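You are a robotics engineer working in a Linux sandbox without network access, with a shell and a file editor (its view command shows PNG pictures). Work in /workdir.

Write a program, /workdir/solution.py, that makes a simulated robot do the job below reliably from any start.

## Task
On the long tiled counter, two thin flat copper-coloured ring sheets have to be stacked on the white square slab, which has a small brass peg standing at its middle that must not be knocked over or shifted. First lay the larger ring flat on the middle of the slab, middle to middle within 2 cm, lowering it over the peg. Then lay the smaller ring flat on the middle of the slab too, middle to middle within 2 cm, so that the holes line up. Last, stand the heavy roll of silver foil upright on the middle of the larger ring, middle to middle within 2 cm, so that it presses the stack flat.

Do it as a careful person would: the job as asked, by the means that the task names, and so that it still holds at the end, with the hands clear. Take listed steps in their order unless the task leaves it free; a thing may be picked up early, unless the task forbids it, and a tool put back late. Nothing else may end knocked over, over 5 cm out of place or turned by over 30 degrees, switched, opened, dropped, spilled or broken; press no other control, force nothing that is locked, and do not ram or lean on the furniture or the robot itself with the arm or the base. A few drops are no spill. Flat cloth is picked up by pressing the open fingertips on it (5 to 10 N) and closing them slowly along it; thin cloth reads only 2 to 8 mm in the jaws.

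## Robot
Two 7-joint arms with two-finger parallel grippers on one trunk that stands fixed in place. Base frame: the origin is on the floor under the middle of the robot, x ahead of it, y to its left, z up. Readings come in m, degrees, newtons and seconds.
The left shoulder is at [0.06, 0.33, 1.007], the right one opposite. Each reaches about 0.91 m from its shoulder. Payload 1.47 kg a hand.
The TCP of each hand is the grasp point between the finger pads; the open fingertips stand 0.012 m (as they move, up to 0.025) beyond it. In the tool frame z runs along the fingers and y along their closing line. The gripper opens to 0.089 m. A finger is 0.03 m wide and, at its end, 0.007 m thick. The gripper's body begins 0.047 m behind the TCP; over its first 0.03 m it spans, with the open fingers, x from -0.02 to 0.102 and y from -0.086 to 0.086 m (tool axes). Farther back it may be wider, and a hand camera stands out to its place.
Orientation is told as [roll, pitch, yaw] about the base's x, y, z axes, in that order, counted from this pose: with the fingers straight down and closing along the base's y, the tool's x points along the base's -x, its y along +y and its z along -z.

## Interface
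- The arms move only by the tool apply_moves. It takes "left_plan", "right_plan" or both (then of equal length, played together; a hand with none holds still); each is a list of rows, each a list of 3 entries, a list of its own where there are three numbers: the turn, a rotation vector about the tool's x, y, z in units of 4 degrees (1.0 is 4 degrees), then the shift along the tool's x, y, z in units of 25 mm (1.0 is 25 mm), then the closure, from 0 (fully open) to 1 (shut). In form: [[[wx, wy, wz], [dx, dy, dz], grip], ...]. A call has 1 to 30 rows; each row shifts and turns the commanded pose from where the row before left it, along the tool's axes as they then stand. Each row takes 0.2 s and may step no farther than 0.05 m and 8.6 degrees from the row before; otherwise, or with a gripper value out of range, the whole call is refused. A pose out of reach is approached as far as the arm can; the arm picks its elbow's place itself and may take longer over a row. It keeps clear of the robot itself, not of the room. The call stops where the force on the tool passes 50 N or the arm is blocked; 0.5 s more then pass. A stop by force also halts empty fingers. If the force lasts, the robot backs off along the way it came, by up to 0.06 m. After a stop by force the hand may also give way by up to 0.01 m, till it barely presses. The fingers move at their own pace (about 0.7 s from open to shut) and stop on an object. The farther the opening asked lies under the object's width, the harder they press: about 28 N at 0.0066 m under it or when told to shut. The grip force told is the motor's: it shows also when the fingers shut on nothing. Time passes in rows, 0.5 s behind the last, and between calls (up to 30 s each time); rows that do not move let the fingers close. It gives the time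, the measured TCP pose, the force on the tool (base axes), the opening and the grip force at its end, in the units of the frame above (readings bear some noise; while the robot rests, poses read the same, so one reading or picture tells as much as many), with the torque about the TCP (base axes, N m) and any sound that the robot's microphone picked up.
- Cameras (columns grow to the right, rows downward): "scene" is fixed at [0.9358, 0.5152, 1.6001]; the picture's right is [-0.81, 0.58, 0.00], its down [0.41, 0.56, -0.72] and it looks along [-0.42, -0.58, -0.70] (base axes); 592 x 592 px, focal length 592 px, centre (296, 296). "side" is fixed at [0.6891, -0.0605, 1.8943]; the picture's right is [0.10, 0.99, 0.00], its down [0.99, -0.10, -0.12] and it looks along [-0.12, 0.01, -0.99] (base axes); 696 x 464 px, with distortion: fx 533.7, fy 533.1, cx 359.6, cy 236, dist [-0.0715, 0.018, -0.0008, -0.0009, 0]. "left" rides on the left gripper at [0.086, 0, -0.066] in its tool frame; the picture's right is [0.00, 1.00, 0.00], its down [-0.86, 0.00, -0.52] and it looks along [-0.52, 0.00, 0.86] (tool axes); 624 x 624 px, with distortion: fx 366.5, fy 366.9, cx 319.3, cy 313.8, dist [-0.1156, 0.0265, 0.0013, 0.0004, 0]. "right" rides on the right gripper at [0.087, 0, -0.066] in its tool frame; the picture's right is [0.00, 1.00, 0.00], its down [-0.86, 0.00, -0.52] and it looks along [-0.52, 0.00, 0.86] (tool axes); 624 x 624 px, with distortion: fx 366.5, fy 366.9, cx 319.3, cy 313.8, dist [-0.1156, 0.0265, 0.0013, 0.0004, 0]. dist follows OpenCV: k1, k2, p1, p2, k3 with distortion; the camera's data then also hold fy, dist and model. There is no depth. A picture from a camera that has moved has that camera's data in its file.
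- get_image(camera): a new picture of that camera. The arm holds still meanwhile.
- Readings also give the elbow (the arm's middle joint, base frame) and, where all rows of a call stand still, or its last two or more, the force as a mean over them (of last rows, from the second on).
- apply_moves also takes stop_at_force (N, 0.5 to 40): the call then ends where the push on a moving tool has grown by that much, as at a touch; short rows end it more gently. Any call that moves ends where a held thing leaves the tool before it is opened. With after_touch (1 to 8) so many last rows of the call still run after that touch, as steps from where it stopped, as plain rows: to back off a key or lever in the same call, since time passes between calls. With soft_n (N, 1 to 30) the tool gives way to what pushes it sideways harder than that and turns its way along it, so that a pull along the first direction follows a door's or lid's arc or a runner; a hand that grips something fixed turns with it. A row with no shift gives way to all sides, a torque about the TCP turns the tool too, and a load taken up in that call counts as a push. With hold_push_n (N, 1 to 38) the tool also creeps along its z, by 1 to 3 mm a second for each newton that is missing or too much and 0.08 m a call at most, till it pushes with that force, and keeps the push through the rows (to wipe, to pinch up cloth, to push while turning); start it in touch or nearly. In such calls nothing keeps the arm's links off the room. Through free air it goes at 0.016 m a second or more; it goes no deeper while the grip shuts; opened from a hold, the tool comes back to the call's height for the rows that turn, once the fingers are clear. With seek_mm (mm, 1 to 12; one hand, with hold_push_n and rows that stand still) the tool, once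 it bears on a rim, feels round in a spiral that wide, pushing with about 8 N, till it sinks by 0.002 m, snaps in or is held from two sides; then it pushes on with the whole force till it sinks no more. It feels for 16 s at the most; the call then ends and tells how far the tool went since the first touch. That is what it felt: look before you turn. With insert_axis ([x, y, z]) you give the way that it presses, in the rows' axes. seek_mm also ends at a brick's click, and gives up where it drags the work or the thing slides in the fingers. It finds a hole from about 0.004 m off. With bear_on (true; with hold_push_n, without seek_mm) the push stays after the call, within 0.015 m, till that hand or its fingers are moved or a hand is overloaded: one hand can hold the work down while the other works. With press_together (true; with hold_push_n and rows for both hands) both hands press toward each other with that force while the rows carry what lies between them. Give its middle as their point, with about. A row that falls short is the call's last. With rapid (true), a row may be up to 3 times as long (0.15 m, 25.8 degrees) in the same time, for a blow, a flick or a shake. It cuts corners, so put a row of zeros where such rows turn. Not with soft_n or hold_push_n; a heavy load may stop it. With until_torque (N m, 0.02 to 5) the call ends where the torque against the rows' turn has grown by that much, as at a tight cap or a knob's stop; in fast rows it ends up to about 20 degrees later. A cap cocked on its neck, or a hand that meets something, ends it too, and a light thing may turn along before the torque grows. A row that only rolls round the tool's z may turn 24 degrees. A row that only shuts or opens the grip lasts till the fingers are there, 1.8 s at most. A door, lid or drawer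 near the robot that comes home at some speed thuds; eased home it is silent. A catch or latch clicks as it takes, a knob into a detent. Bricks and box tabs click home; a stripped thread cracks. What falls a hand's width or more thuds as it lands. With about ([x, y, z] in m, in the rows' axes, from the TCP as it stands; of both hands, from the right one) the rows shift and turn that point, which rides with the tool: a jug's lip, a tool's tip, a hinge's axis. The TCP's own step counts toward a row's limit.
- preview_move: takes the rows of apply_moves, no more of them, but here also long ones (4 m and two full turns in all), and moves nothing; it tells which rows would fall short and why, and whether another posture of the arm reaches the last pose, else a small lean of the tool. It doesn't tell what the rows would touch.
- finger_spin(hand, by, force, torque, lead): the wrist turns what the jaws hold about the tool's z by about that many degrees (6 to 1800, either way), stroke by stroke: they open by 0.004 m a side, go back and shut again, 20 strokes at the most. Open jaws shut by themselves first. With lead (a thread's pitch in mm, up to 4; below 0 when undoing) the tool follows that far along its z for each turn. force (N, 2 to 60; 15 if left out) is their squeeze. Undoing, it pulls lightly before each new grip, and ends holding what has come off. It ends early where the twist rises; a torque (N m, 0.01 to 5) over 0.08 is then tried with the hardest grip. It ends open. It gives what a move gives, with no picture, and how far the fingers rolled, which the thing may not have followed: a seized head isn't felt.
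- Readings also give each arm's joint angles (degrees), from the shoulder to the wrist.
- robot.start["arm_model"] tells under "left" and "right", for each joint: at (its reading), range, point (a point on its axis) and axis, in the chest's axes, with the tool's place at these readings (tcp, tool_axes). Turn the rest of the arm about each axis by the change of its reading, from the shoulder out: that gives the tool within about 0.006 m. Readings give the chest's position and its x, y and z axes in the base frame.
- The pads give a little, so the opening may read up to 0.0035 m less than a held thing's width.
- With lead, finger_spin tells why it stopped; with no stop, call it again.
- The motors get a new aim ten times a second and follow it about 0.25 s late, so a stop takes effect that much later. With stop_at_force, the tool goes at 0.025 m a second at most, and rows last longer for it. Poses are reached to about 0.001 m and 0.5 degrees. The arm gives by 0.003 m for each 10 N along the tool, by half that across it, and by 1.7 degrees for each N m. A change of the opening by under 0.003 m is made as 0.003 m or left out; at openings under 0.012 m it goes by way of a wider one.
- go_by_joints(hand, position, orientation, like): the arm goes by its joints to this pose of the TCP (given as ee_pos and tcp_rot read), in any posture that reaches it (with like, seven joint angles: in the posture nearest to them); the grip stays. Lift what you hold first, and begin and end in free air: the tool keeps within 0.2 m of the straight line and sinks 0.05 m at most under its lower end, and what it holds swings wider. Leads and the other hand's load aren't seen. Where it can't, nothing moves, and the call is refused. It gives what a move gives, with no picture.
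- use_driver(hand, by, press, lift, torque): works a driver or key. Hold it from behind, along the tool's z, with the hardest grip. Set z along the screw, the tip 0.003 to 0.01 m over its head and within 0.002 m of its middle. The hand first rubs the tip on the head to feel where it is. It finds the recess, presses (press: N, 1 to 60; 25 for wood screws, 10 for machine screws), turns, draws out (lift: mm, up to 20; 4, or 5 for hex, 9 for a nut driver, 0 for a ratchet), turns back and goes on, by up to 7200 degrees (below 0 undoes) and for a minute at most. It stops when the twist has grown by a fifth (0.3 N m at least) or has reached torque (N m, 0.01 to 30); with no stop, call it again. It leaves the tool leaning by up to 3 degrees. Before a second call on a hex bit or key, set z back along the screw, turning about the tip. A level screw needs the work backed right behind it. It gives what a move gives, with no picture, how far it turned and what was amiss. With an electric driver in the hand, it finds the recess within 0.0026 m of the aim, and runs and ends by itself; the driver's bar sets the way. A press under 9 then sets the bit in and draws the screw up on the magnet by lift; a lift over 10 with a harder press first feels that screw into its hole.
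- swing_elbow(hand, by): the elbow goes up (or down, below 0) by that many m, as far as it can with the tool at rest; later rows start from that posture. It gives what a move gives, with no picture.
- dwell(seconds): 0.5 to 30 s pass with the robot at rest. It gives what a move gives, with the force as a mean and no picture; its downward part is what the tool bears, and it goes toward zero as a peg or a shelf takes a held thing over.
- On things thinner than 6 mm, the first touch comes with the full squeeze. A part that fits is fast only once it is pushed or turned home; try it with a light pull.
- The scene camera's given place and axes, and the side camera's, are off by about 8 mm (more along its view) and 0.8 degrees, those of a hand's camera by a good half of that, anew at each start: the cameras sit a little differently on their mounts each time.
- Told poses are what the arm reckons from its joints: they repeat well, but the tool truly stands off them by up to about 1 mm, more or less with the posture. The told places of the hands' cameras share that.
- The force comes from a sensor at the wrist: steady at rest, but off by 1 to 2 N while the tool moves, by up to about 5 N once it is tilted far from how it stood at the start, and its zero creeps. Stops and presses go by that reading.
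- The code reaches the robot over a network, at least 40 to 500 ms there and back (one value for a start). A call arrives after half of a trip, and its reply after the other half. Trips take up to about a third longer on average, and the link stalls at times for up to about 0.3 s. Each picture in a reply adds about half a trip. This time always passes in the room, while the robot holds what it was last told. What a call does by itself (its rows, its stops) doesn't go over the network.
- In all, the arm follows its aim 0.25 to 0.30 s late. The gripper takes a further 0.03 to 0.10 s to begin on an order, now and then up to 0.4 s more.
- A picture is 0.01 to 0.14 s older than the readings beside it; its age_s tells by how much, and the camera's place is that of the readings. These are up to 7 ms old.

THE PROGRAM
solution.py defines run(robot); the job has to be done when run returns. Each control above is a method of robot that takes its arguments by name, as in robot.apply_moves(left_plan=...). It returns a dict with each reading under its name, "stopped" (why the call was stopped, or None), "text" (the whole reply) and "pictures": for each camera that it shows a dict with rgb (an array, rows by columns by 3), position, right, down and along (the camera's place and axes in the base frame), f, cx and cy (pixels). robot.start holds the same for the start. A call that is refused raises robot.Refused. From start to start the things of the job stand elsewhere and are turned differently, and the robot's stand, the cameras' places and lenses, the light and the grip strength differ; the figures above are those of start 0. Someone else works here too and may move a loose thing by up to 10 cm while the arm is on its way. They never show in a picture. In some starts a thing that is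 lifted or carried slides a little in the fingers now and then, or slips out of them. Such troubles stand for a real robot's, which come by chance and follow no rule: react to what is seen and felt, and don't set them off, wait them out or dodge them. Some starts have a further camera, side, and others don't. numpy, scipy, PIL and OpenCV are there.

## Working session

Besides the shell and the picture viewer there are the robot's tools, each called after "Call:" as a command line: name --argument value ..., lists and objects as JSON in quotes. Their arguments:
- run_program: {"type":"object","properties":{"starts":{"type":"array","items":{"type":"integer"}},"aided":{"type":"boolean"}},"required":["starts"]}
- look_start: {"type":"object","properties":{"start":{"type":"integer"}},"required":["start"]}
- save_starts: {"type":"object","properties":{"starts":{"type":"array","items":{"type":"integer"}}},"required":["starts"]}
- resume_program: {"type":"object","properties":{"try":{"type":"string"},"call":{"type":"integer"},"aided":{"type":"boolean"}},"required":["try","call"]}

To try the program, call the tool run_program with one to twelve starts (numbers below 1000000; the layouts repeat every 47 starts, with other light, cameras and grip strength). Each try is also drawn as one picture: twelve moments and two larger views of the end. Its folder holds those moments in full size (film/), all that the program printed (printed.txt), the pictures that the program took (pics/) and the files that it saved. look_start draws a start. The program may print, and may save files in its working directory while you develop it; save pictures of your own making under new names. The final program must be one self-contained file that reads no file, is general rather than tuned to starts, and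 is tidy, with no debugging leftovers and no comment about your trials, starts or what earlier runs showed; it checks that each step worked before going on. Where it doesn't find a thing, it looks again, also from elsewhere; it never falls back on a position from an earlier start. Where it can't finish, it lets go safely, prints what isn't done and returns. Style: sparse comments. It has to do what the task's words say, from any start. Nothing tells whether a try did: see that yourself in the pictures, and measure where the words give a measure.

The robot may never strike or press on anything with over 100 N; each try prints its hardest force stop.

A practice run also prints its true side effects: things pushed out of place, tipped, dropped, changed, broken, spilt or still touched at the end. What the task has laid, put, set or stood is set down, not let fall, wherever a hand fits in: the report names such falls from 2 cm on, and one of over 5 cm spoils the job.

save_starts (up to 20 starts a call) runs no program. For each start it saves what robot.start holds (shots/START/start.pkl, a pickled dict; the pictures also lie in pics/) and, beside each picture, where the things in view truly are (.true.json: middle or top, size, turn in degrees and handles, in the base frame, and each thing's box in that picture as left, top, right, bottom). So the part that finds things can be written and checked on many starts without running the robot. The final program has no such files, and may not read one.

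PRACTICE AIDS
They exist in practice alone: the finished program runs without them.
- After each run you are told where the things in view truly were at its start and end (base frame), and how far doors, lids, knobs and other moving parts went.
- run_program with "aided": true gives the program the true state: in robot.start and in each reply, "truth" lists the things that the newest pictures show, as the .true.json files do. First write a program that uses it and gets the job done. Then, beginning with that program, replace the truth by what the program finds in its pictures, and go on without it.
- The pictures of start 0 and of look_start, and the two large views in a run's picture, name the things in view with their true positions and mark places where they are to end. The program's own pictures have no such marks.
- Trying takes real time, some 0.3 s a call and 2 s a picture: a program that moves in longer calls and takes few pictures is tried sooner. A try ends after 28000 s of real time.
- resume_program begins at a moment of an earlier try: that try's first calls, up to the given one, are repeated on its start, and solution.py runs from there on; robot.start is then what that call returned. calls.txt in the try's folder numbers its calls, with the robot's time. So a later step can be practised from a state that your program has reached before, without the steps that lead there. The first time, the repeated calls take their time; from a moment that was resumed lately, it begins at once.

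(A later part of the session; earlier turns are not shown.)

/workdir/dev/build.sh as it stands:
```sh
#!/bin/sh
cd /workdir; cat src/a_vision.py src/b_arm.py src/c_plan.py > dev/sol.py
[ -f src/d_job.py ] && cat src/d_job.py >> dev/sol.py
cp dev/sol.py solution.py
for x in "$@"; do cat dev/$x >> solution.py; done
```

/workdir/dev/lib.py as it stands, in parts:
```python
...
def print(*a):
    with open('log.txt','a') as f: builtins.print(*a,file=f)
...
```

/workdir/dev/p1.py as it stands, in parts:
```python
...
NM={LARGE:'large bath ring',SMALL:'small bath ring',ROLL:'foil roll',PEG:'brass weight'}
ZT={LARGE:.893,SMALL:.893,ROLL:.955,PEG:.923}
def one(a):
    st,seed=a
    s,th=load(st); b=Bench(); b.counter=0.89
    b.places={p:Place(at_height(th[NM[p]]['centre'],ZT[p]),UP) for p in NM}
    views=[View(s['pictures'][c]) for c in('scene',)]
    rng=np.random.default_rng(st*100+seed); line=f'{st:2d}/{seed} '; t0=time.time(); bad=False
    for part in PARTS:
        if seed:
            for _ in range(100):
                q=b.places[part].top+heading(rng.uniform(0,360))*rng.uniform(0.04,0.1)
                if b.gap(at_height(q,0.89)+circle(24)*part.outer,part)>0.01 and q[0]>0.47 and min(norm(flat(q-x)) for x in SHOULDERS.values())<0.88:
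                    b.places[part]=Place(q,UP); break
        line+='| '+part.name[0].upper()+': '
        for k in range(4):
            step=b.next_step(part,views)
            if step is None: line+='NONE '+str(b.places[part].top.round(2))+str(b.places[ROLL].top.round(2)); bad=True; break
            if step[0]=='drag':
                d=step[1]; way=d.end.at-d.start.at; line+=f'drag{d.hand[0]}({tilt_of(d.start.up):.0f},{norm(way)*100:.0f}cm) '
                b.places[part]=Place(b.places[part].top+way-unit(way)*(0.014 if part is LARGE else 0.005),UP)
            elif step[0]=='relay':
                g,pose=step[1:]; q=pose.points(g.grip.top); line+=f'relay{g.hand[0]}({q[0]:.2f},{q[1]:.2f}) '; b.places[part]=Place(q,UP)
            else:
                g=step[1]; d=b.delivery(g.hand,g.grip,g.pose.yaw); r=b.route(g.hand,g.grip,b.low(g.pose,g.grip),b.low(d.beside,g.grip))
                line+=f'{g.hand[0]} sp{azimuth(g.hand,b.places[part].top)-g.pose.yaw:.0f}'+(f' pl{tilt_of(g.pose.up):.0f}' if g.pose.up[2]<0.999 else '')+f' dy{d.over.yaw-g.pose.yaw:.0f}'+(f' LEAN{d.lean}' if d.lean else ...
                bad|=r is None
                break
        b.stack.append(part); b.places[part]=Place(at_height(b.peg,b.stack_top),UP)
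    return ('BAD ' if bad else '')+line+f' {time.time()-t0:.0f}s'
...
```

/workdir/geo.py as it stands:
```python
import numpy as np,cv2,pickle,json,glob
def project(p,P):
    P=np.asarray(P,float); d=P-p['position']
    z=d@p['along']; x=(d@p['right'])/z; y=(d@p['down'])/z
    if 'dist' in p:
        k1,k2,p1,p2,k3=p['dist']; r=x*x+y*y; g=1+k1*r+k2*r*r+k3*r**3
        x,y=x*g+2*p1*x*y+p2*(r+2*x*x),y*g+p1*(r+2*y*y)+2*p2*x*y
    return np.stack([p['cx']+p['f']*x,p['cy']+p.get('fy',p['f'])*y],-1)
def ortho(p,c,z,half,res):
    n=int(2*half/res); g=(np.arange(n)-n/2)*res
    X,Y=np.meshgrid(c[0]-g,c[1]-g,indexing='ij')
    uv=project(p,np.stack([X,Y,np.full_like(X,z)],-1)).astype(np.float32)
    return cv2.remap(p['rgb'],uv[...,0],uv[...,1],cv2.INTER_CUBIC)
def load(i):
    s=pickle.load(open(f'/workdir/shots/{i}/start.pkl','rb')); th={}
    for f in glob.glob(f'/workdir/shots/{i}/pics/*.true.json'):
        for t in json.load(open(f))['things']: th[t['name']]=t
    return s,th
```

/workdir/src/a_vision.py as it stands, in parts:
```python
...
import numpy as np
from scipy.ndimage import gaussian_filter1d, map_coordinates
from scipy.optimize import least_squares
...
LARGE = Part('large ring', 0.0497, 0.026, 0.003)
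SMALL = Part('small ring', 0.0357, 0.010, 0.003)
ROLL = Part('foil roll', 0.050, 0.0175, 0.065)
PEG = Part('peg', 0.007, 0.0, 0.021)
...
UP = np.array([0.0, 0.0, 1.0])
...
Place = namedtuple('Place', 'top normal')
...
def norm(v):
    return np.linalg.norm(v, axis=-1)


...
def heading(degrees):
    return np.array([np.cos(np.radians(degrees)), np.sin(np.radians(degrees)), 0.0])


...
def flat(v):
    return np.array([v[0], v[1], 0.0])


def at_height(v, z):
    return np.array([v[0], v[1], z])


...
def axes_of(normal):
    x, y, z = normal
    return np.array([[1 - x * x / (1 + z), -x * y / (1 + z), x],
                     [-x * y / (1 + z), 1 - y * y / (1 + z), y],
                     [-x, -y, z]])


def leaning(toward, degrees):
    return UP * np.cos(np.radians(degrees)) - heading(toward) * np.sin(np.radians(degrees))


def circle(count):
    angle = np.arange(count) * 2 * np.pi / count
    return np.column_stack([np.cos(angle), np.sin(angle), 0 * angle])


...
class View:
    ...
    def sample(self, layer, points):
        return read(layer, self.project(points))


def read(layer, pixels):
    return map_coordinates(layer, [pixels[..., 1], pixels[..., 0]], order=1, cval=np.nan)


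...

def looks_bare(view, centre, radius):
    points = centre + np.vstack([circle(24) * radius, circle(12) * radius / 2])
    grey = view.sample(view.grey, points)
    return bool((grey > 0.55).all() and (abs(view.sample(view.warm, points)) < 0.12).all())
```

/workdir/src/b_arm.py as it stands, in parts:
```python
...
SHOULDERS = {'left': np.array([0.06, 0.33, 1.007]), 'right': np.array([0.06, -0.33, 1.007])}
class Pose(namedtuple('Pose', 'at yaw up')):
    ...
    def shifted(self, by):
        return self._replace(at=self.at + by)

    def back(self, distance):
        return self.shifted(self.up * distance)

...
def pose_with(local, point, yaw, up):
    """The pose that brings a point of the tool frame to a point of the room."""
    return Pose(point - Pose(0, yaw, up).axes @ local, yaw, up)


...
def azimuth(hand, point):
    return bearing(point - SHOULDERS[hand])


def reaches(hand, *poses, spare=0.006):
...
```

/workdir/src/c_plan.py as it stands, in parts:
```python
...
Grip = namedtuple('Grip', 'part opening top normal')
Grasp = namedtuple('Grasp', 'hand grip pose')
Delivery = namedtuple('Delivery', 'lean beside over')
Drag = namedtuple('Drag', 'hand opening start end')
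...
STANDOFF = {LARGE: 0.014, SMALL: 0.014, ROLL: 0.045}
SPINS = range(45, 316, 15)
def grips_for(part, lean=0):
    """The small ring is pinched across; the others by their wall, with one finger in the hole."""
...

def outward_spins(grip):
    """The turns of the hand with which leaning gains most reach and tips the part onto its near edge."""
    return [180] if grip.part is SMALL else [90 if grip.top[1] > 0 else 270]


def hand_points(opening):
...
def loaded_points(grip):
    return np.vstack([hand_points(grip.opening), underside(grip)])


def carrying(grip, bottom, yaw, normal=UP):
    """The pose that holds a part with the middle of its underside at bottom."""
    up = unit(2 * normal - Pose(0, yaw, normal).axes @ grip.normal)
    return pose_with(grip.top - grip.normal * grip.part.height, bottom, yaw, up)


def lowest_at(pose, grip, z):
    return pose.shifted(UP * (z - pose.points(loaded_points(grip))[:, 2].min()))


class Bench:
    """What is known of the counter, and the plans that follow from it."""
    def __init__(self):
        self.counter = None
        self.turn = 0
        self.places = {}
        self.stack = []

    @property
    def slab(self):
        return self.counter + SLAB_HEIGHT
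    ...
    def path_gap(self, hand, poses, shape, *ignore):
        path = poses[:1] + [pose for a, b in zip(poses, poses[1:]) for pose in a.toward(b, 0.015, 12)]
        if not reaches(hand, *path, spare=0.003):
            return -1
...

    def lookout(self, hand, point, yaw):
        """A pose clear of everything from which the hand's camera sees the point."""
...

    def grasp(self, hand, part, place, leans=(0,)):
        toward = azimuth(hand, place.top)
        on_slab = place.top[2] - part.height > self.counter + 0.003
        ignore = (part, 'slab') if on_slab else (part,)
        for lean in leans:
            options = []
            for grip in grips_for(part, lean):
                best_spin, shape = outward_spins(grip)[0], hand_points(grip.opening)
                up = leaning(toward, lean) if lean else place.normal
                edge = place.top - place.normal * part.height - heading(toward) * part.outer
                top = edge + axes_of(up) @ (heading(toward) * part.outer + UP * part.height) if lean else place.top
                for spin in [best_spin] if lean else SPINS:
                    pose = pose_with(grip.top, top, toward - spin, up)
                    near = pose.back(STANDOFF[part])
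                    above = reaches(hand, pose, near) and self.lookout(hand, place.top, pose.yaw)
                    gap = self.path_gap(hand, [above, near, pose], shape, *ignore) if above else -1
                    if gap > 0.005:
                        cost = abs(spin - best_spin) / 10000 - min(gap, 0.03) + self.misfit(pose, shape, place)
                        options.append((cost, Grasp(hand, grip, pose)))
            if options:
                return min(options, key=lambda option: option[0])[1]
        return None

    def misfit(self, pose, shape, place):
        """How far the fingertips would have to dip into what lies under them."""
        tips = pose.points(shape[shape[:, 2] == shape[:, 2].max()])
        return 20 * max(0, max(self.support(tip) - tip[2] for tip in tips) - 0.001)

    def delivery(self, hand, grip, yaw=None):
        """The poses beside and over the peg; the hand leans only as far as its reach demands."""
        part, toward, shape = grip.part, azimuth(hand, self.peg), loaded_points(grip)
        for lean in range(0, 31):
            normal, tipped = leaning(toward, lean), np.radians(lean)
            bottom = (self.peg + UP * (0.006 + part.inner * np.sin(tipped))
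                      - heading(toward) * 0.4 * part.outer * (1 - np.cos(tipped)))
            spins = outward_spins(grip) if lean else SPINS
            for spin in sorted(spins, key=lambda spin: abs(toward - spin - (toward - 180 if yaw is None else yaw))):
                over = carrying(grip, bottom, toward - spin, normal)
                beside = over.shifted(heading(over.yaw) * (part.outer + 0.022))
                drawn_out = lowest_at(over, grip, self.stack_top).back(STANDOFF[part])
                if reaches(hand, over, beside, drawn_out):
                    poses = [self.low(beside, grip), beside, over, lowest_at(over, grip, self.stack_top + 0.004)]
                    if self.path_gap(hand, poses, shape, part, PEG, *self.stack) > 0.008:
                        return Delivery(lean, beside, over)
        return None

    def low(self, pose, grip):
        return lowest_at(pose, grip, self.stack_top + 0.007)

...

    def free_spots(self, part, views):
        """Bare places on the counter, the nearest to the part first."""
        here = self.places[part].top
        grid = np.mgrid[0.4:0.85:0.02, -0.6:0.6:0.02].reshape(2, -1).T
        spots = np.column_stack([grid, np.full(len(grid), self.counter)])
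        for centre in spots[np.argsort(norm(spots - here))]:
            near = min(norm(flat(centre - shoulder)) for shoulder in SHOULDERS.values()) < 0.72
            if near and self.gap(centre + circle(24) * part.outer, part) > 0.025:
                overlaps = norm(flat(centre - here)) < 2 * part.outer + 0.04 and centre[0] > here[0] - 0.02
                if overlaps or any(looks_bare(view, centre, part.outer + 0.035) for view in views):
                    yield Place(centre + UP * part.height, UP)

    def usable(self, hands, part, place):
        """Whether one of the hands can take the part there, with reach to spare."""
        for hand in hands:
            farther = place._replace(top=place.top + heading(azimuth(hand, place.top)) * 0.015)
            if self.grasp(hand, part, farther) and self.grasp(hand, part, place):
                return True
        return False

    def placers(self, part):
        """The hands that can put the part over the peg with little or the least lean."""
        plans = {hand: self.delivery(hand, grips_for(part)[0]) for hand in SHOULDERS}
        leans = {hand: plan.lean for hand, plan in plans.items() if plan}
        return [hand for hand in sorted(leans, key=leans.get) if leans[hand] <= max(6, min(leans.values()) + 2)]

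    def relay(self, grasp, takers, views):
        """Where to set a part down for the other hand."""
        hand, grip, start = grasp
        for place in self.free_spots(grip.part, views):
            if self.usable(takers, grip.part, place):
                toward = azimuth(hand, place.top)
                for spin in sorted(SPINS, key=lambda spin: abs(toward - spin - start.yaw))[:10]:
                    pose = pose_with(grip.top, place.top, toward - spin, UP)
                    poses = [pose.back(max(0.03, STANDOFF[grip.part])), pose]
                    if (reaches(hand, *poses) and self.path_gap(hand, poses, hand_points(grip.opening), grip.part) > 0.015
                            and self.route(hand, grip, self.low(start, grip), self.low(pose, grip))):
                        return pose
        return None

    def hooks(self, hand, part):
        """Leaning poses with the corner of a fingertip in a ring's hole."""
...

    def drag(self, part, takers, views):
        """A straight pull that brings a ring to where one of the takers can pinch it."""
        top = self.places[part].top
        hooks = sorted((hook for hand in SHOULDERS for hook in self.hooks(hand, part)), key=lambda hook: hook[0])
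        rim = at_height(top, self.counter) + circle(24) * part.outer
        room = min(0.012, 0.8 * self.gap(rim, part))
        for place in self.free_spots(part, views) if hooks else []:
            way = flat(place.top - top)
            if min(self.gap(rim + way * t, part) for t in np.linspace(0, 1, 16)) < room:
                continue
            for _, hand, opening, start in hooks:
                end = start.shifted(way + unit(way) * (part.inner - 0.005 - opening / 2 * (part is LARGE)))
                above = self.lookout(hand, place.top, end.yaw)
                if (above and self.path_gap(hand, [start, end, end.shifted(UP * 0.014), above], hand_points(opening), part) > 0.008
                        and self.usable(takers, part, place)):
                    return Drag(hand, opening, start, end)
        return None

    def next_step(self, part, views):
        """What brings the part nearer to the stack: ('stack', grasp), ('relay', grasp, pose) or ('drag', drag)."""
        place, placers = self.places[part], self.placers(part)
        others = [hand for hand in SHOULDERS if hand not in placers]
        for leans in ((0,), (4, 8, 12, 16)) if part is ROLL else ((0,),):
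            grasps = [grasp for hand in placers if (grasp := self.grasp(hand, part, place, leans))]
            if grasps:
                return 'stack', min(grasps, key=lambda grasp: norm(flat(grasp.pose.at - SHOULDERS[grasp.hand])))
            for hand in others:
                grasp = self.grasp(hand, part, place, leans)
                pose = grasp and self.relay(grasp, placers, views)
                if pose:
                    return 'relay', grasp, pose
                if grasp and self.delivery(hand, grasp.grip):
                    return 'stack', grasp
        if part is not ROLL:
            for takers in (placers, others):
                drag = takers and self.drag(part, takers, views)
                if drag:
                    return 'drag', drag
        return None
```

```bash
cd /workdir && python3 - <<'EOF'
s=open('src/c_plan.py').read()
a=s.index("    def grasp(self, hand, part, place, leans=(0,)):"); b=s.index("    def misfit(")
s=s[:a]+'''    def grasps(self, hand, part, place, lean=0):
        """The roomiest grasp for each way of gripping; leaning, the fingers tip the part as they close."""
        toward = azimuth(hand, place.top)
        ignore = (part, 'slab') if place.top[2] - part.height > self.counter + 0.003 else (part,)
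        top, up = place
        if lean:
            rim, up = heading(toward) * part.outer + UP * part.height, leaning(toward, lean)
            top = top - rim + axes_of(up) @ rim
        found = []
        for grip in grips_for(part, lean):
            shape, options = hand_points(grip.opening), []
            for spin in [outward_spin(grip)] if lean else SPINS:
                pose = pose_with(grip.top, top, toward - spin, up)
                near = pose.back(STANDOFF[part])
                above = reaches(hand, pose, near) and self.lookout(hand, place.top, pose.yaw)
                gap = self.path_gap(hand, [above, near, pose], shape, *ignore) if above else -1
                if gap > 0.005:
                    cost = abs(spin - outward_spin(grip)) / 1000 - 10 * min(gap, 0.03) + self.misfit(pose, shape)
                    options.append(Grasp(cost, hand, grip, pose))
            found += sorted(options, key=lambda option: option.cost)[:1]
        return sorted(found, key=lambda option: option.cost)

'''+s[b:]
s=s.replace("def misfit(self, pose, shape, place):","def misfit(self, pose, shape):").replace("return 20 * max(0,","return 200 * max(0,")
s=s.replace("Grasp = namedtuple('Grasp', 'hand grip pose')","Grasp = namedtuple('Grasp', 'cost hand grip pose')")
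s=s.replace("Delivery = namedtuple('Delivery', 'lean beside over')","Delivery = namedtuple('Delivery', 'cost lean beside over')")
s=s.replace('''def outward_spins(grip):
    """The turns of the hand with which leaning gains most reach and tips the part onto its near edge."""
    return [180] if grip.part is SMALL else [90 if grip.top[1] > 0 else 270]''','''def outward_spin(grip):
    """The turn of the hand with which leaning gains most reach and tips the part onto its near edge."""
    return 180 if grip.part is SMALL else 90 if grip.top[1] > 0 else 270''')
a=s.index("    def delivery("); b=s.index("    def low(")
s=s[:a]+'''    def over_peg(self, hand, grip, yaw, lean):
        part, toward, tipped = grip.part, azimuth(hand, self.peg), np.radians(lean)
        bottom = (self.peg + UP * (0.006 + part.inner * np.sin(tipped))
                  - heading(toward) * 0.4 * part.outer * (1 - np.cos(tipped)))
        return carrying(grip, bottom, yaw, leaning(toward, lean))

    def deliveries(self, hand, grip, start=None):
        """Poses beside and over the peg, the handiest first; the hand leans only as far as its reach demands."""
        part, toward, shape = grip.part, azimuth(hand, self.peg), loaded_points(grip)
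        found = []
        for lean in range(0, 33):
            for spin in [outward_spin(grip) + k for k in (0, -10, 10)] if lean else SPINS:
                over = self.over_peg(hand, grip, toward - spin, lean)
                beside = over.shifted(heading(over.yaw) * (part.outer + 0.022))
                down = lowest_at(over, grip, self.stack_top + 0.004)
                poses = [self.low(beside, grip), beside, over, down, down.back(STANDOFF[part])]
                if reaches(hand, *poses) and self.path_gap(hand, poses, shape, part, PEG, *self.stack) > 0.008:
                    effort = 2 * norm(beside.at - start.at) + abs(over.yaw - start.yaw) / 1000 if start else 0
                    found.append(Delivery(effort + lean / 20, lean, beside, over))
            if found:
                break
        return sorted(found, key=lambda delivery: delivery.cost)

    def delivery(self, hand, grip, start):
        """The best delivery that there is a low way to, and that way."""
        for delivery in self.deliveries(hand, grip, start)[:8]:
            route = self.route(hand, grip, self.low(start, grip), self.low(delivery.beside, grip))
            if route:
                return delivery._replace(cost=delivery.cost + 0.1 * len(route)), route
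        return None

'''+s[b:]
s=s.replace('''                overlaps = norm(flat(centre - here)) < 2 * part.outer + 0.04 and centre[0] > here[0] - 0.02
                if overlaps or any(looks_bare(view, centre, part.outer + 0.035) for view in views):
                    yield Place(centre + UP * part.height, UP)
''','''                patch = centre + np.vstack([circle(24), circle(12) / 2]) * (part.outer + 0.035)
                patch = patch[norm(flat_all(patch - here)) > part.outer + 0.015]
                if any(looks_bare(view, patch) for view in views):
                    yield Place(centre + UP * part.height, UP)
'''.replace("norm(flat_all(patch - here))","norm((patch - here)[:, :2])"))
s=s.replace("if self.grasp(hand, part, farther) and self.grasp(hand, part, place):","if self.grasps(hand, part, farther) and self.best_stacking([hand], part, place):")
s=s.replace('''        plans = {hand: self.delivery(hand, grips_for(part)[0]) for hand in SHOULDERS}
        leans = {hand: plan.lean for hand, plan in plans.items() if plan}
''','''        plans = {hand: [plan for grip in grips_for(part) for plan in self.deliveries(hand, grip)] for hand in SHOULDERS}
        leans = {hand: min(plan.lean for plan in plans[hand]) for hand in plans if plans[hand]}
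''')
s=s.replace("        hand, grip, start = grasp\n","        _, hand, grip, start = grasp\n")
s=s.replace('''    def usable(self, hands, part, place):
        """Whether one of the hands can take the part there, with reach to spare."""
        for hand in hands:
            farther = place._replace(top=place.top + heading(azimuth(hand, place.top)) * 0.015)
            if self.grasps(hand, part, farther) and self.best_stacking([hand], part, place):
                return True
        return False
''','''    def best_stacking(self, hands, part, place, lean=0):
        options = []
        for hand in hands:
            for grasp in self.grasps(hand, part, place, lean):
                plan = self.delivery(hand, grasp.grip, grasp.pose)
                if plan:
                    options.append(grasp._replace(cost=grasp.cost + plan[0].cost))
        return min(options, key=lambda option: option.cost, default=None)

    def usable(self, hands, part, place, to_stack=True):
        """Whether one of the hands can take the part from there, with reach to spare."""
        for hand in hands:
            farther = place._replace(top=place.top + heading(azimuth(hand, place.top)) * 0.02)
            if self.grasps(hand, part, farther) and (not to_stack or self.best_stacking([hand], part, place)):
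                return True
        return False
''')
s=s.replace("def drag(self, part, takers, views):","def drag(self, part, takers, to_stack, views):").replace("and self.usable(takers, part, place)):\n                    return Drag","and self.usable(takers, part, place, to_stack)):\n                    return Drag")
a=s.index("        for leans in ((0,), (4, 8")
s=s[:a]+'''        for lean in (0, 4, 8, 12, 16) if part is ROLL else (0,):
            grasp = self.best_stacking(placers, part, place, lean)
            if grasp:
                return 'stack', grasp
            for grasp in (grasp for hand in others for grasp in self.grasps(hand, part, place, lean)):
                pose = self.relay(grasp, placers, views)
                if pose:
                    return 'relay', grasp, pose
            grasp = self.best_stacking(others, part, place, lean)
            if grasp:
                return 'stack', grasp
        if part is not ROLL:
            drag = self.drag(part, placers, True, views) or self.drag(part, others, False, views)
            if drag:
                return 'drag', drag
        return None
'''
open('src/c_plan.py','w').write(s)
s=open('src/a_vision.py').read()
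s=s[:s.index("def looks_bare")]+'''def looks_bare(view, points):
    return bool((view.sample(view.grey, points) > 0.55).all() and (abs(view.sample(view.warm, points)) < 0.12).all())
'''
open('src/a_vision.py','w').write(s)
s=open('dev/p1.py').read()
s=s.replace("d=b.delivery(g.hand,g.grip,g.pose.yaw); r=b.route(g.hand,g.grip,b.low(g.pose,g.grip),b.low(d.beside,g.grip))","d,r=b.delivery(g.hand,g.grip,g.pose)")
open('dev/p1.py','w').write(s)
EOF
sh dev/build.sh; time python3 dev/p1.py [0]
```

```text
 0/0 | L: l sp270 dy7 LEAN9 | S: dragr(25,8cm) relayr(0.58,-0.10) l sp60 dy-92 LEAN16 | F: relayr(0.56,-0.14) l sp90 dy12 LEAN11  3s
 1/0 | L: l sp270 dy-9 LEAN5 | S: dragr(25,5cm) r sp180 dy77 | F: r sp90 dy-11  1s
 2/0 | L: l sp270 dy-4 | S: dragr(25,20cm) l sp210 dy106 | F: r sp90 dy26 LEAN5  1s
 3/0 | L: l sp270 dy-4 | S: dragl(25,13cm) l sp180 dy82 | F: l sp90 dy22  1s
 4/0 | L: l sp270 dy-2 | S: l sp255 dy110 LEAN2 | F: r sp90 dy15 LEAN18  4s
 5/0 | L: l sp270 dy14 | S: relayr(0.60,-0.08) l sp180 dy30 LEAN3 | F: relayr(0.54,-0.16) l sp90 dy18 LEAN1  1s
 6/0 | L: l sp270 dy-6 | S: dragl(25,10cm) l sp210 dy120 | F: l sp90 dy16  1s
 7/0 | L: r sp270 dy-9 | S: r sp120 dy7 | F: r sp90 dy4  1s
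 8/0 | L: l sp270 dy-2 | S: relayr(0.58,-0.10) l sp150 dy53 | F: l sp90 dy16  1s
 9/0 | L: l sp270 dy-5 | S: dragl(25,5cm) l sp180 dy91 | F: l sp90 dy11  1s
10/0 | L: r sp270 dy-6 | S: r sp180 dy28 LEAN5 | F: r sp90 dy11 LEAN2  1s
11/0 | L: l sp270 dy-12 LEAN4 | S: dragr(25,5cm) r sp150 dy46 | F: r sp90 dy13  1s
12/0 | L: dragl(25,8cm) l sp270 dy-12 LEAN2 | S: r sp180 dy81 | F: r sp90 dy-11  1s
13/0 | L: dragl(25,6cm) l sp270 dy-31 | S: relayr(0.62,-0.04) l sp180 dy83 | F: l sp90 dy27  1s
14/0 | L: l sp270 dy-2 | S: dragr(25,9cm) relayr(0.54,-0.12) l sp210 dy94 | F: r sp90 dy17 LEAN4  1s
15/0 | L: l sp270 dy-32 | S: relayr(0.60,-0.08) l sp150 dy51 | F: l sp90 dy15  1s
16/0 | L: l sp270 dy-5 LEAN7 | S: relayr(0.56,-0.06) l sp75 dy-79 LEAN14 | F: relayr(0.58,-0.12) l sp90 dy9 LEAN9  1s
17/0 | L: dragl(25,10cm) r sp285 dy-14 | S: r sp195 dy-0 | F: r sp90 dy5  1s
18/0 | L: dragl(31,14cm) l sp270 dy-19 | S: dragl(25,8cm) l sp180 dy79 | F: l sp90 dy3  1s
19/0 | L: r sp270 dy-31 | S: dragr(29,16cm) r sp180 dy78 | F: r sp90 dy1  1s
20/0 | L: l sp270 dy-14 | S: l sp165 dy76 | F: l sp90 dy12  1s
21/0 | L: l sp270 dy6 | S: l sp195 dy106 | F: relayr(0.58,-0.12) l sp90 dy28  1s
22/0 | L: l sp270 dy-17 | S: r sp150 dy-7 | F: r sp90 dy-2  1s
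23/0 | L: l sp270 dy-8 LEAN5 | S: r sp180 dy64 | F: r sp90 dy-6  1s
24/0 | L: l sp270 dy9 | S: l sp180 dy92 | F: relayr(0.62,-0.06) l sp90 dy26  1s
25/0 | L: dragl(25,6cm) l sp270 dy-15 | S: dragl(25,4cm) l sp180 dy76 | F: l sp90 dy19  1s
26/0 | L: l sp270 dy-8 LEAN4 | S: dragr(25,11cm) r sp180 dy83 | F: r sp90 dy-9  1s
27/0 | L: l sp270 dy16 | S: l sp180 dy77 | F: relayr(0.50,-0.20) l sp90 dy21  1s
28/0 | L: dragl(43,18cm) l sp270 dy-5 LEAN7 | S: dragr(27,23cm) l sp180 dy30 LEAN14 | F: relayr(0.54,-0.16) l sp90 dy18 LEAN9  2s
29/0 | L: dragl(25,7cm) l sp270 dy-18 | S: dragr(25,14cm) l sp195 dy91 | F: l sp90 dy14  1s
30/0 | L: dragl(25,9cm) l sp270 dy-21 | S: dragr(25,16cm) l sp180 dy77 | F: relayr(0.52,-0.18) l sp90 dy28  1s
31/0 | L: l sp270 dy9 | S: l sp240 dy125 | F: relayr(0.62,-0.06) l sp90 dy20  1s
32/0 | L: l sp270 dy-13 LEAN5 | S: r sp180 dy79 | F: r sp90 dy3  1s
BAD 33/0 | L: r sp270 dy-6 LEAN15 | S: NONE [ 0.91 -0.25  0.89][ 0.7  -0.26  0.96]| F: r sp90 dy8 LEAN16  2s
34/0 | L: l sp270 dy-5 | S: dragr(25,8cm) relayr(0.48,-0.04) l sp150 dy17 | F: l sp90 dy6  3s
35/0 | L: l sp270 dy-23 | S: r sp180 dy28 LEAN2 | F: r sp90 dy23 LEAN1  1s
36/0 | L: r sp285 dy1 | S: dragr(25,14cm) r sp180 dy31 LEAN2 | F: r sp90 dy12 LEAN1  1s
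37/0 | L: l sp270 dy-13 | S: relayr(0.64,0.00) l sp225 dy134 | F: l sp90 dy28  1s
38/0 | L: relayl(0.64,0.08) r sp270 dy-31 | S: r sp120 dy-0 | F: r sp90 dy-19  1s
39/0 | L: l sp270 dy-15 | S: dragr(25,17cm) l sp210 dy62 LEAN1 | F: relayr(0.56,-0.14) l sp90 dy13  2s
40/0 | L: l sp270 dy-4 | S: dragr(25,7cm) r sp180 dy29 LEAN1 | F: r sp90 dy10  1s
41/0 | L: l sp270 dy-11 | S: dragl(25,9cm) l sp210 dy120 | F: relayr(0.54,-0.12) l sp90 dy12  1s
42/0 | L: dragl(25,5cm) l sp270 dy-35 | S: relayr(0.60,-0.08) l sp165 dy67 | F: l sp90 dy17  1s
43/0 | L: l sp270 dy44 | S: dragr(25,19cm) l sp195 dy91 | F: relayr(0.52,-0.18) l sp90 dy30  1s
44/0 | L: r sp270 dy-5 | S: r sp165 dy16 LEAN5 | F: r sp90 dy18 LEAN3  1s
45/0 | L: r sp270 dy-34 | S: r sp180 dy34 | F: r sp90 dy10  1s
46/0 | L: dragl(43,17cm) l sp270 dy-5 LEAN4 | S: dragr(35,17cm) r sp180 dy26 LEAN13 | F: l sp90 dy5 LEAN7  1s
real	0m27.378s
user	0m52.369s
sys	0m0.347s
```

```bash
cd /workdir && cat > dev/p2.py <<'EOF'
from p1 import *
def mk(st,done):
    s,th=load(st); b=Bench(); b.counter=0.89
    b.places={p:Place(at_height(th[NM[p]]['centre'],ZT[p]),UP) for p in NM}
    for part in done: b.stack.append(part); b.places[part]=Place(at_height(b.peg,b.stack_top),UP)
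    print({p.name:q.top.round(3) for p,q in b.places.items()})
    return b,[View(s['pictures']['scene'])]
if __name__=='__main__':
  b,v=mk(4,[LARGE,SMALL]); print(b.placers(ROLL))
  for pl in b.free_spots(ROLL,v):
    d=[norm(flat(pl.top-x)) for x in SHOULDERS.values()]
    if d[0]<0.72 and d[1]<0.72: print(pl.top.round(2),np.round(d,3),len(b.grasps('left',ROLL,pl)),b.usable(['left'],ROLL,pl))
  b,v=mk(33,[LARGE]); print(b.placers(SMALL),[(h,[x[0] for x in b.hooks(h,SMALL)],[d.lean for d in b.deliveries(h,grips_for(SMALL)[0])]) for h in SHOULDERS])
  print([tuple(p.top[:2].round(2).tolist()) for p in b.free_spots(SMALL,v)][:60])
EOF
python3 dev/p2.py | cut -c1-900 | head -60
```

```text
{'large ring': array([0.73 , 0.126, 0.905]), 'small ring': array([0.73 , 0.126, 0.908]), 'foil roll': array([ 0.597, -0.238,  0.955]), 'peg': array([0.73 , 0.126, 0.923])}
['left']
[ 0.64 -0.06  0.96] [0.699 0.64 ] 2 False
[ 0.66 -0.06  0.96] [0.716 0.658] 0 False
{'large ring': array([0.789, 0.   , 0.905]), 'small ring': array([ 0.914, -0.254,  0.893]), 'foil roll': array([ 0.695, -0.257,  0.955]), 'peg': array([0.789, 0.   , 0.923])}
['left', 'right'] [('left', [], [23, 23, 23]), ('right', [41, 41], [23, 23, 23])]
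[(0.76, -0.36), (0.76, -0.38), (0.74, -0.36), (0.74, -0.38), (0.64, -0.16), (0.6, -0.18), (0.6, -0.16), (0.6, -0.14), (0.58, -0.2), (0.6, -0.12), (0.58, -0.18), (0.58, -0.16), (0.58, -0.14), (0.56, -0.24), (0.56, -0.22), (0.56, -0.2), (0.58, -0.12), (0.56, -0.18), (0.56, -0.16), (0.58, -0.1), (0.56, -0.14), (0.54, -0.24), (0.54, -0.22), (0.54, -0.2), (0.56, -0.12), (0.54, -0.18), (0.54, -0.16), (0.56, -0.1), (0.58, -0.06), (0.54, -0.14), (0.52, -0.24), (0.56, -0.08), (0.52, -0.22), (0.54, -0.12), (0.52, -0.2), (0.52, -0.18), (0.56, -0.06), (0.54, -0.1), (0.52, -0.16), (0.52, -0.14), (0.54, -0.08), (0.52, -0.12), (0.54, -0.06), (0.52, -0.1), (0.52, -0.08), (0.52, -0.06), (0.52, -0.04), (0.76, 0.18), (0.74, 0.18), (0.72, 0.18), (0.76, 0.2), (0.7, 0.18), (0.74, 0.2), (0.68, 0.18), (0.72, 0.2), (0.64, 0.16), (0.76, 0.22), (0.7, 0.2), (0.66, 0.18), (0.74, 0.22)]
```

```bash
cd /workdir && python3 - <<'EOF'
s=open('src/c_plan.py').read()
a=s.index("    def free_spots("); b=s.index("    def best_stacking(")
s=s[:a]+'''    def note_bare(self, view):
        self.bare |= looks_bare(view, self.grid + UP * self.counter)
        for place in self.places.values():
            self.bare |= norm((self.grid - place.top)[..., :2]) < 0.06

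    def free_spots(self, part):
        """Bare places on the counter, the nearest to the part first."""
        roomy = distance_transform_edt(np.pad(self.bare, 1))[1:-1, 1:-1] * 0.01 > part.outer + 0.03
        spots = self.grid[::2, ::2][roomy[::2, ::2]] + UP * self.counter
        for centre in spots[np.argsort(norm(spots - self.places[part].top))]:
            near = min(norm(flat(centre - shoulder)) for shoulder in SHOULDERS.values()) < 0.72
            if near and self.gap(centre + circle(24) * part.outer, part) > 0.025:
                yield Place(centre + UP * part.height, UP)

'''+s[b:]
s=s.replace(", views)",")")
s=s.replace("        self.stack = []\n","        self.stack = []\n        self.grid = np.moveaxis(np.mgrid[0.38:0.95:0.01, -0.7:0.7:0.01, 0:1], 0, -1)[:, :, 0]\n        self.bare = np.zeros(self.grid.shape[:2], bool)\n")
open('src/c_plan.py','w').write(s)
s=open('src/a_vision.py').read()
s=s[:s.index("def looks_bare")]+'''def looks_bare(view, points):
    return (view.sample(view.grey, points) > 0.6) & (abs(view.sample(view.warm, points)) < 0.12)
'''
s=s.replace("from scipy.ndimage import gaussian","from scipy.ndimage import distance_transform_edt, gaussian")
open('src/a_vision.py','w').write(s)
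s=open('dev/p1.py').read()
s=s.replace("    views=[View(s['pictures'][c]) for c in('scene',)]","    for c in('scene','left','right'): b.note_bare(View(s['pictures'][c]))").replace("part,views)","part)")
open('dev/p1.py','w').write(s)
EOF
sh dev/build.sh; time python3 dev/p1.py [0,1,2] > /tmp/p1.txt; grep -c . /tmp/p1.txt; grep -E 'BAD|LEAN1[0-9]|LEAN2[0-9]|pl[0-9]' /tmp/p1.txt; grep -o 'relay.([0-9.]*' /tmp/p1.txt | cut -c8- | sort | uniq -c; awk '{print $NF}' /tmp/p1.txt | sort -n | tail -3
python3 - <<'EOF'
import sys; sys.path[:0]=['/workdir','/workdir/dev']
from p1 import *
ims=[]
for st in range(47):
    s,th=load(st); b=Bench(); b.counter=0.89
    b.places={p:Place(at_height(th[NM[p]]['centre'],ZT[p]),UP) for p in NM}
    for c in('scene','left','right'): b.note_bare(View(s['pictures'][c]))
    ims.append(np.pad(b.bare[::-1,::-1].astype(np.uint8)*255,2,constant_values=128))
ims.append(ims[0]*0)
cv2.imwrite('/tmp/a.png',cv2.resize(np.vstack([np.hstack(ims[i:i+6]) for i in range(0,48,6)]),None,fx=2,fy=2,interpolation=0))
EOF
```

```text
141
 0/0 | L: l sp270 dy7 LEAN9 | S: dragr(25,8cm) relayr(0.58,-0.10) l sp60 dy-92 LEAN16 | F: relayr(0.54,-0.16) l sp90 dy14 LEAN11  3s
16/0 | L: l sp270 dy-5 LEAN7 | S: relayr(0.56,-0.06) l sp75 dy-79 LEAN14 | F: relayr(0.58,-0.12) l sp90 dy9 LEAN9  1s
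28/0 | L: dragl(43,18cm) l sp270 dy-5 LEAN7 | S: dragr(27,23cm) l sp180 dy30 LEAN14 | F: relayr(0.52,-0.18) l sp90 dy20 LEAN9  2s
33/0 | L: r sp270 dy-6 LEAN15 | S: dragr(41,42cm) r sp180 dy57 LEAN23 via | F: r sp90 dy8 LEAN16  2s
46/0 | L: dragl(43,17cm) l sp270 dy-5 LEAN4 | S: dragr(35,17cm) r sp180 dy26 LEAN13 | F: l sp90 dy5 LEAN7  1s
 0/1 | L: l sp270 dy-2 LEAN9 | S: dragl(39,20cm) l sp60 dy-92 LEAN16 | F: relayr(0.54,-0.16) l sp90 dy14 LEAN11  2s
16/1 | L: l sp270 dy-14 LEAN7 | S: relayr(0.56,-0.06) l sp75 dy-79 LEAN14 | F: relayr(0.58,-0.12) l sp90 dy9 LEAN9  2s
28/1 | L: dragl(39,17cm) l sp270 dy-10 LEAN7 | S: dragr(25,20cm) l sp180 dy28 LEAN14 | F: relayr(0.56,-0.14) l sp90 dy16 LEAN9  2s
33/1 | L: r sp270 dy-11 LEAN15 | S: dragr(29,41cm) r sp180 dy57 LEAN23 via | F: r sp90 pl4 dy13 LEAN16  2s
46/1 | L: dragl(35,15cm) l sp270 dy-10 LEAN4 | S: dragr(37,17cm) r sp180 dy24 LEAN13 | F: l sp90 dy6 LEAN7  1s
 0/2 | L: l sp270 dy1 LEAN9 | S: dragr(25,10cm) relayr(0.58,-0.10) l sp60 dy-92 LEAN16 | F: relayr(0.50,-0.20) l sp90 dy19 LEAN11  3s
16/2 | L: l sp270 dy-5 LEAN7 | S: relayr(0.56,-0.06) l sp75 dy-79 LEAN14 | F: l sp90 dy12 LEAN9  1s
28/2 | L: dragl(33,15cm) l sp270 dy-9 LEAN7 | S: dragr(41,31cm) l sp180 dy30 LEAN14 | F: relayr(0.52,-0.18) l sp90 dy20 LEAN9  2s
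33/2 | L: r sp270 dy-10 LEAN15 | S: dragr(25,35cm) r sp180 dy57 LEAN23 via | F: r sp90 pl4 dy6 LEAN16  2s
46/2 | L: dragl(25,8cm) l sp270 dy-5 LEAN4 | S: dragr(27,14cm) r sp180 dy24 LEAN13 | F: l sp90 dy10 LEAN7  1s
      1 0.44
      2 0.46
      2 0.48
     12 0.50
     12 0.52
      6 0.54
      4 0.56
     13 0.58
      8 0.60
      5 0.62
     15 0.64
      1 0.68
4s
4s
4s
real	1m24.296s
user	2m44.079s
sys	0m1.785s
```

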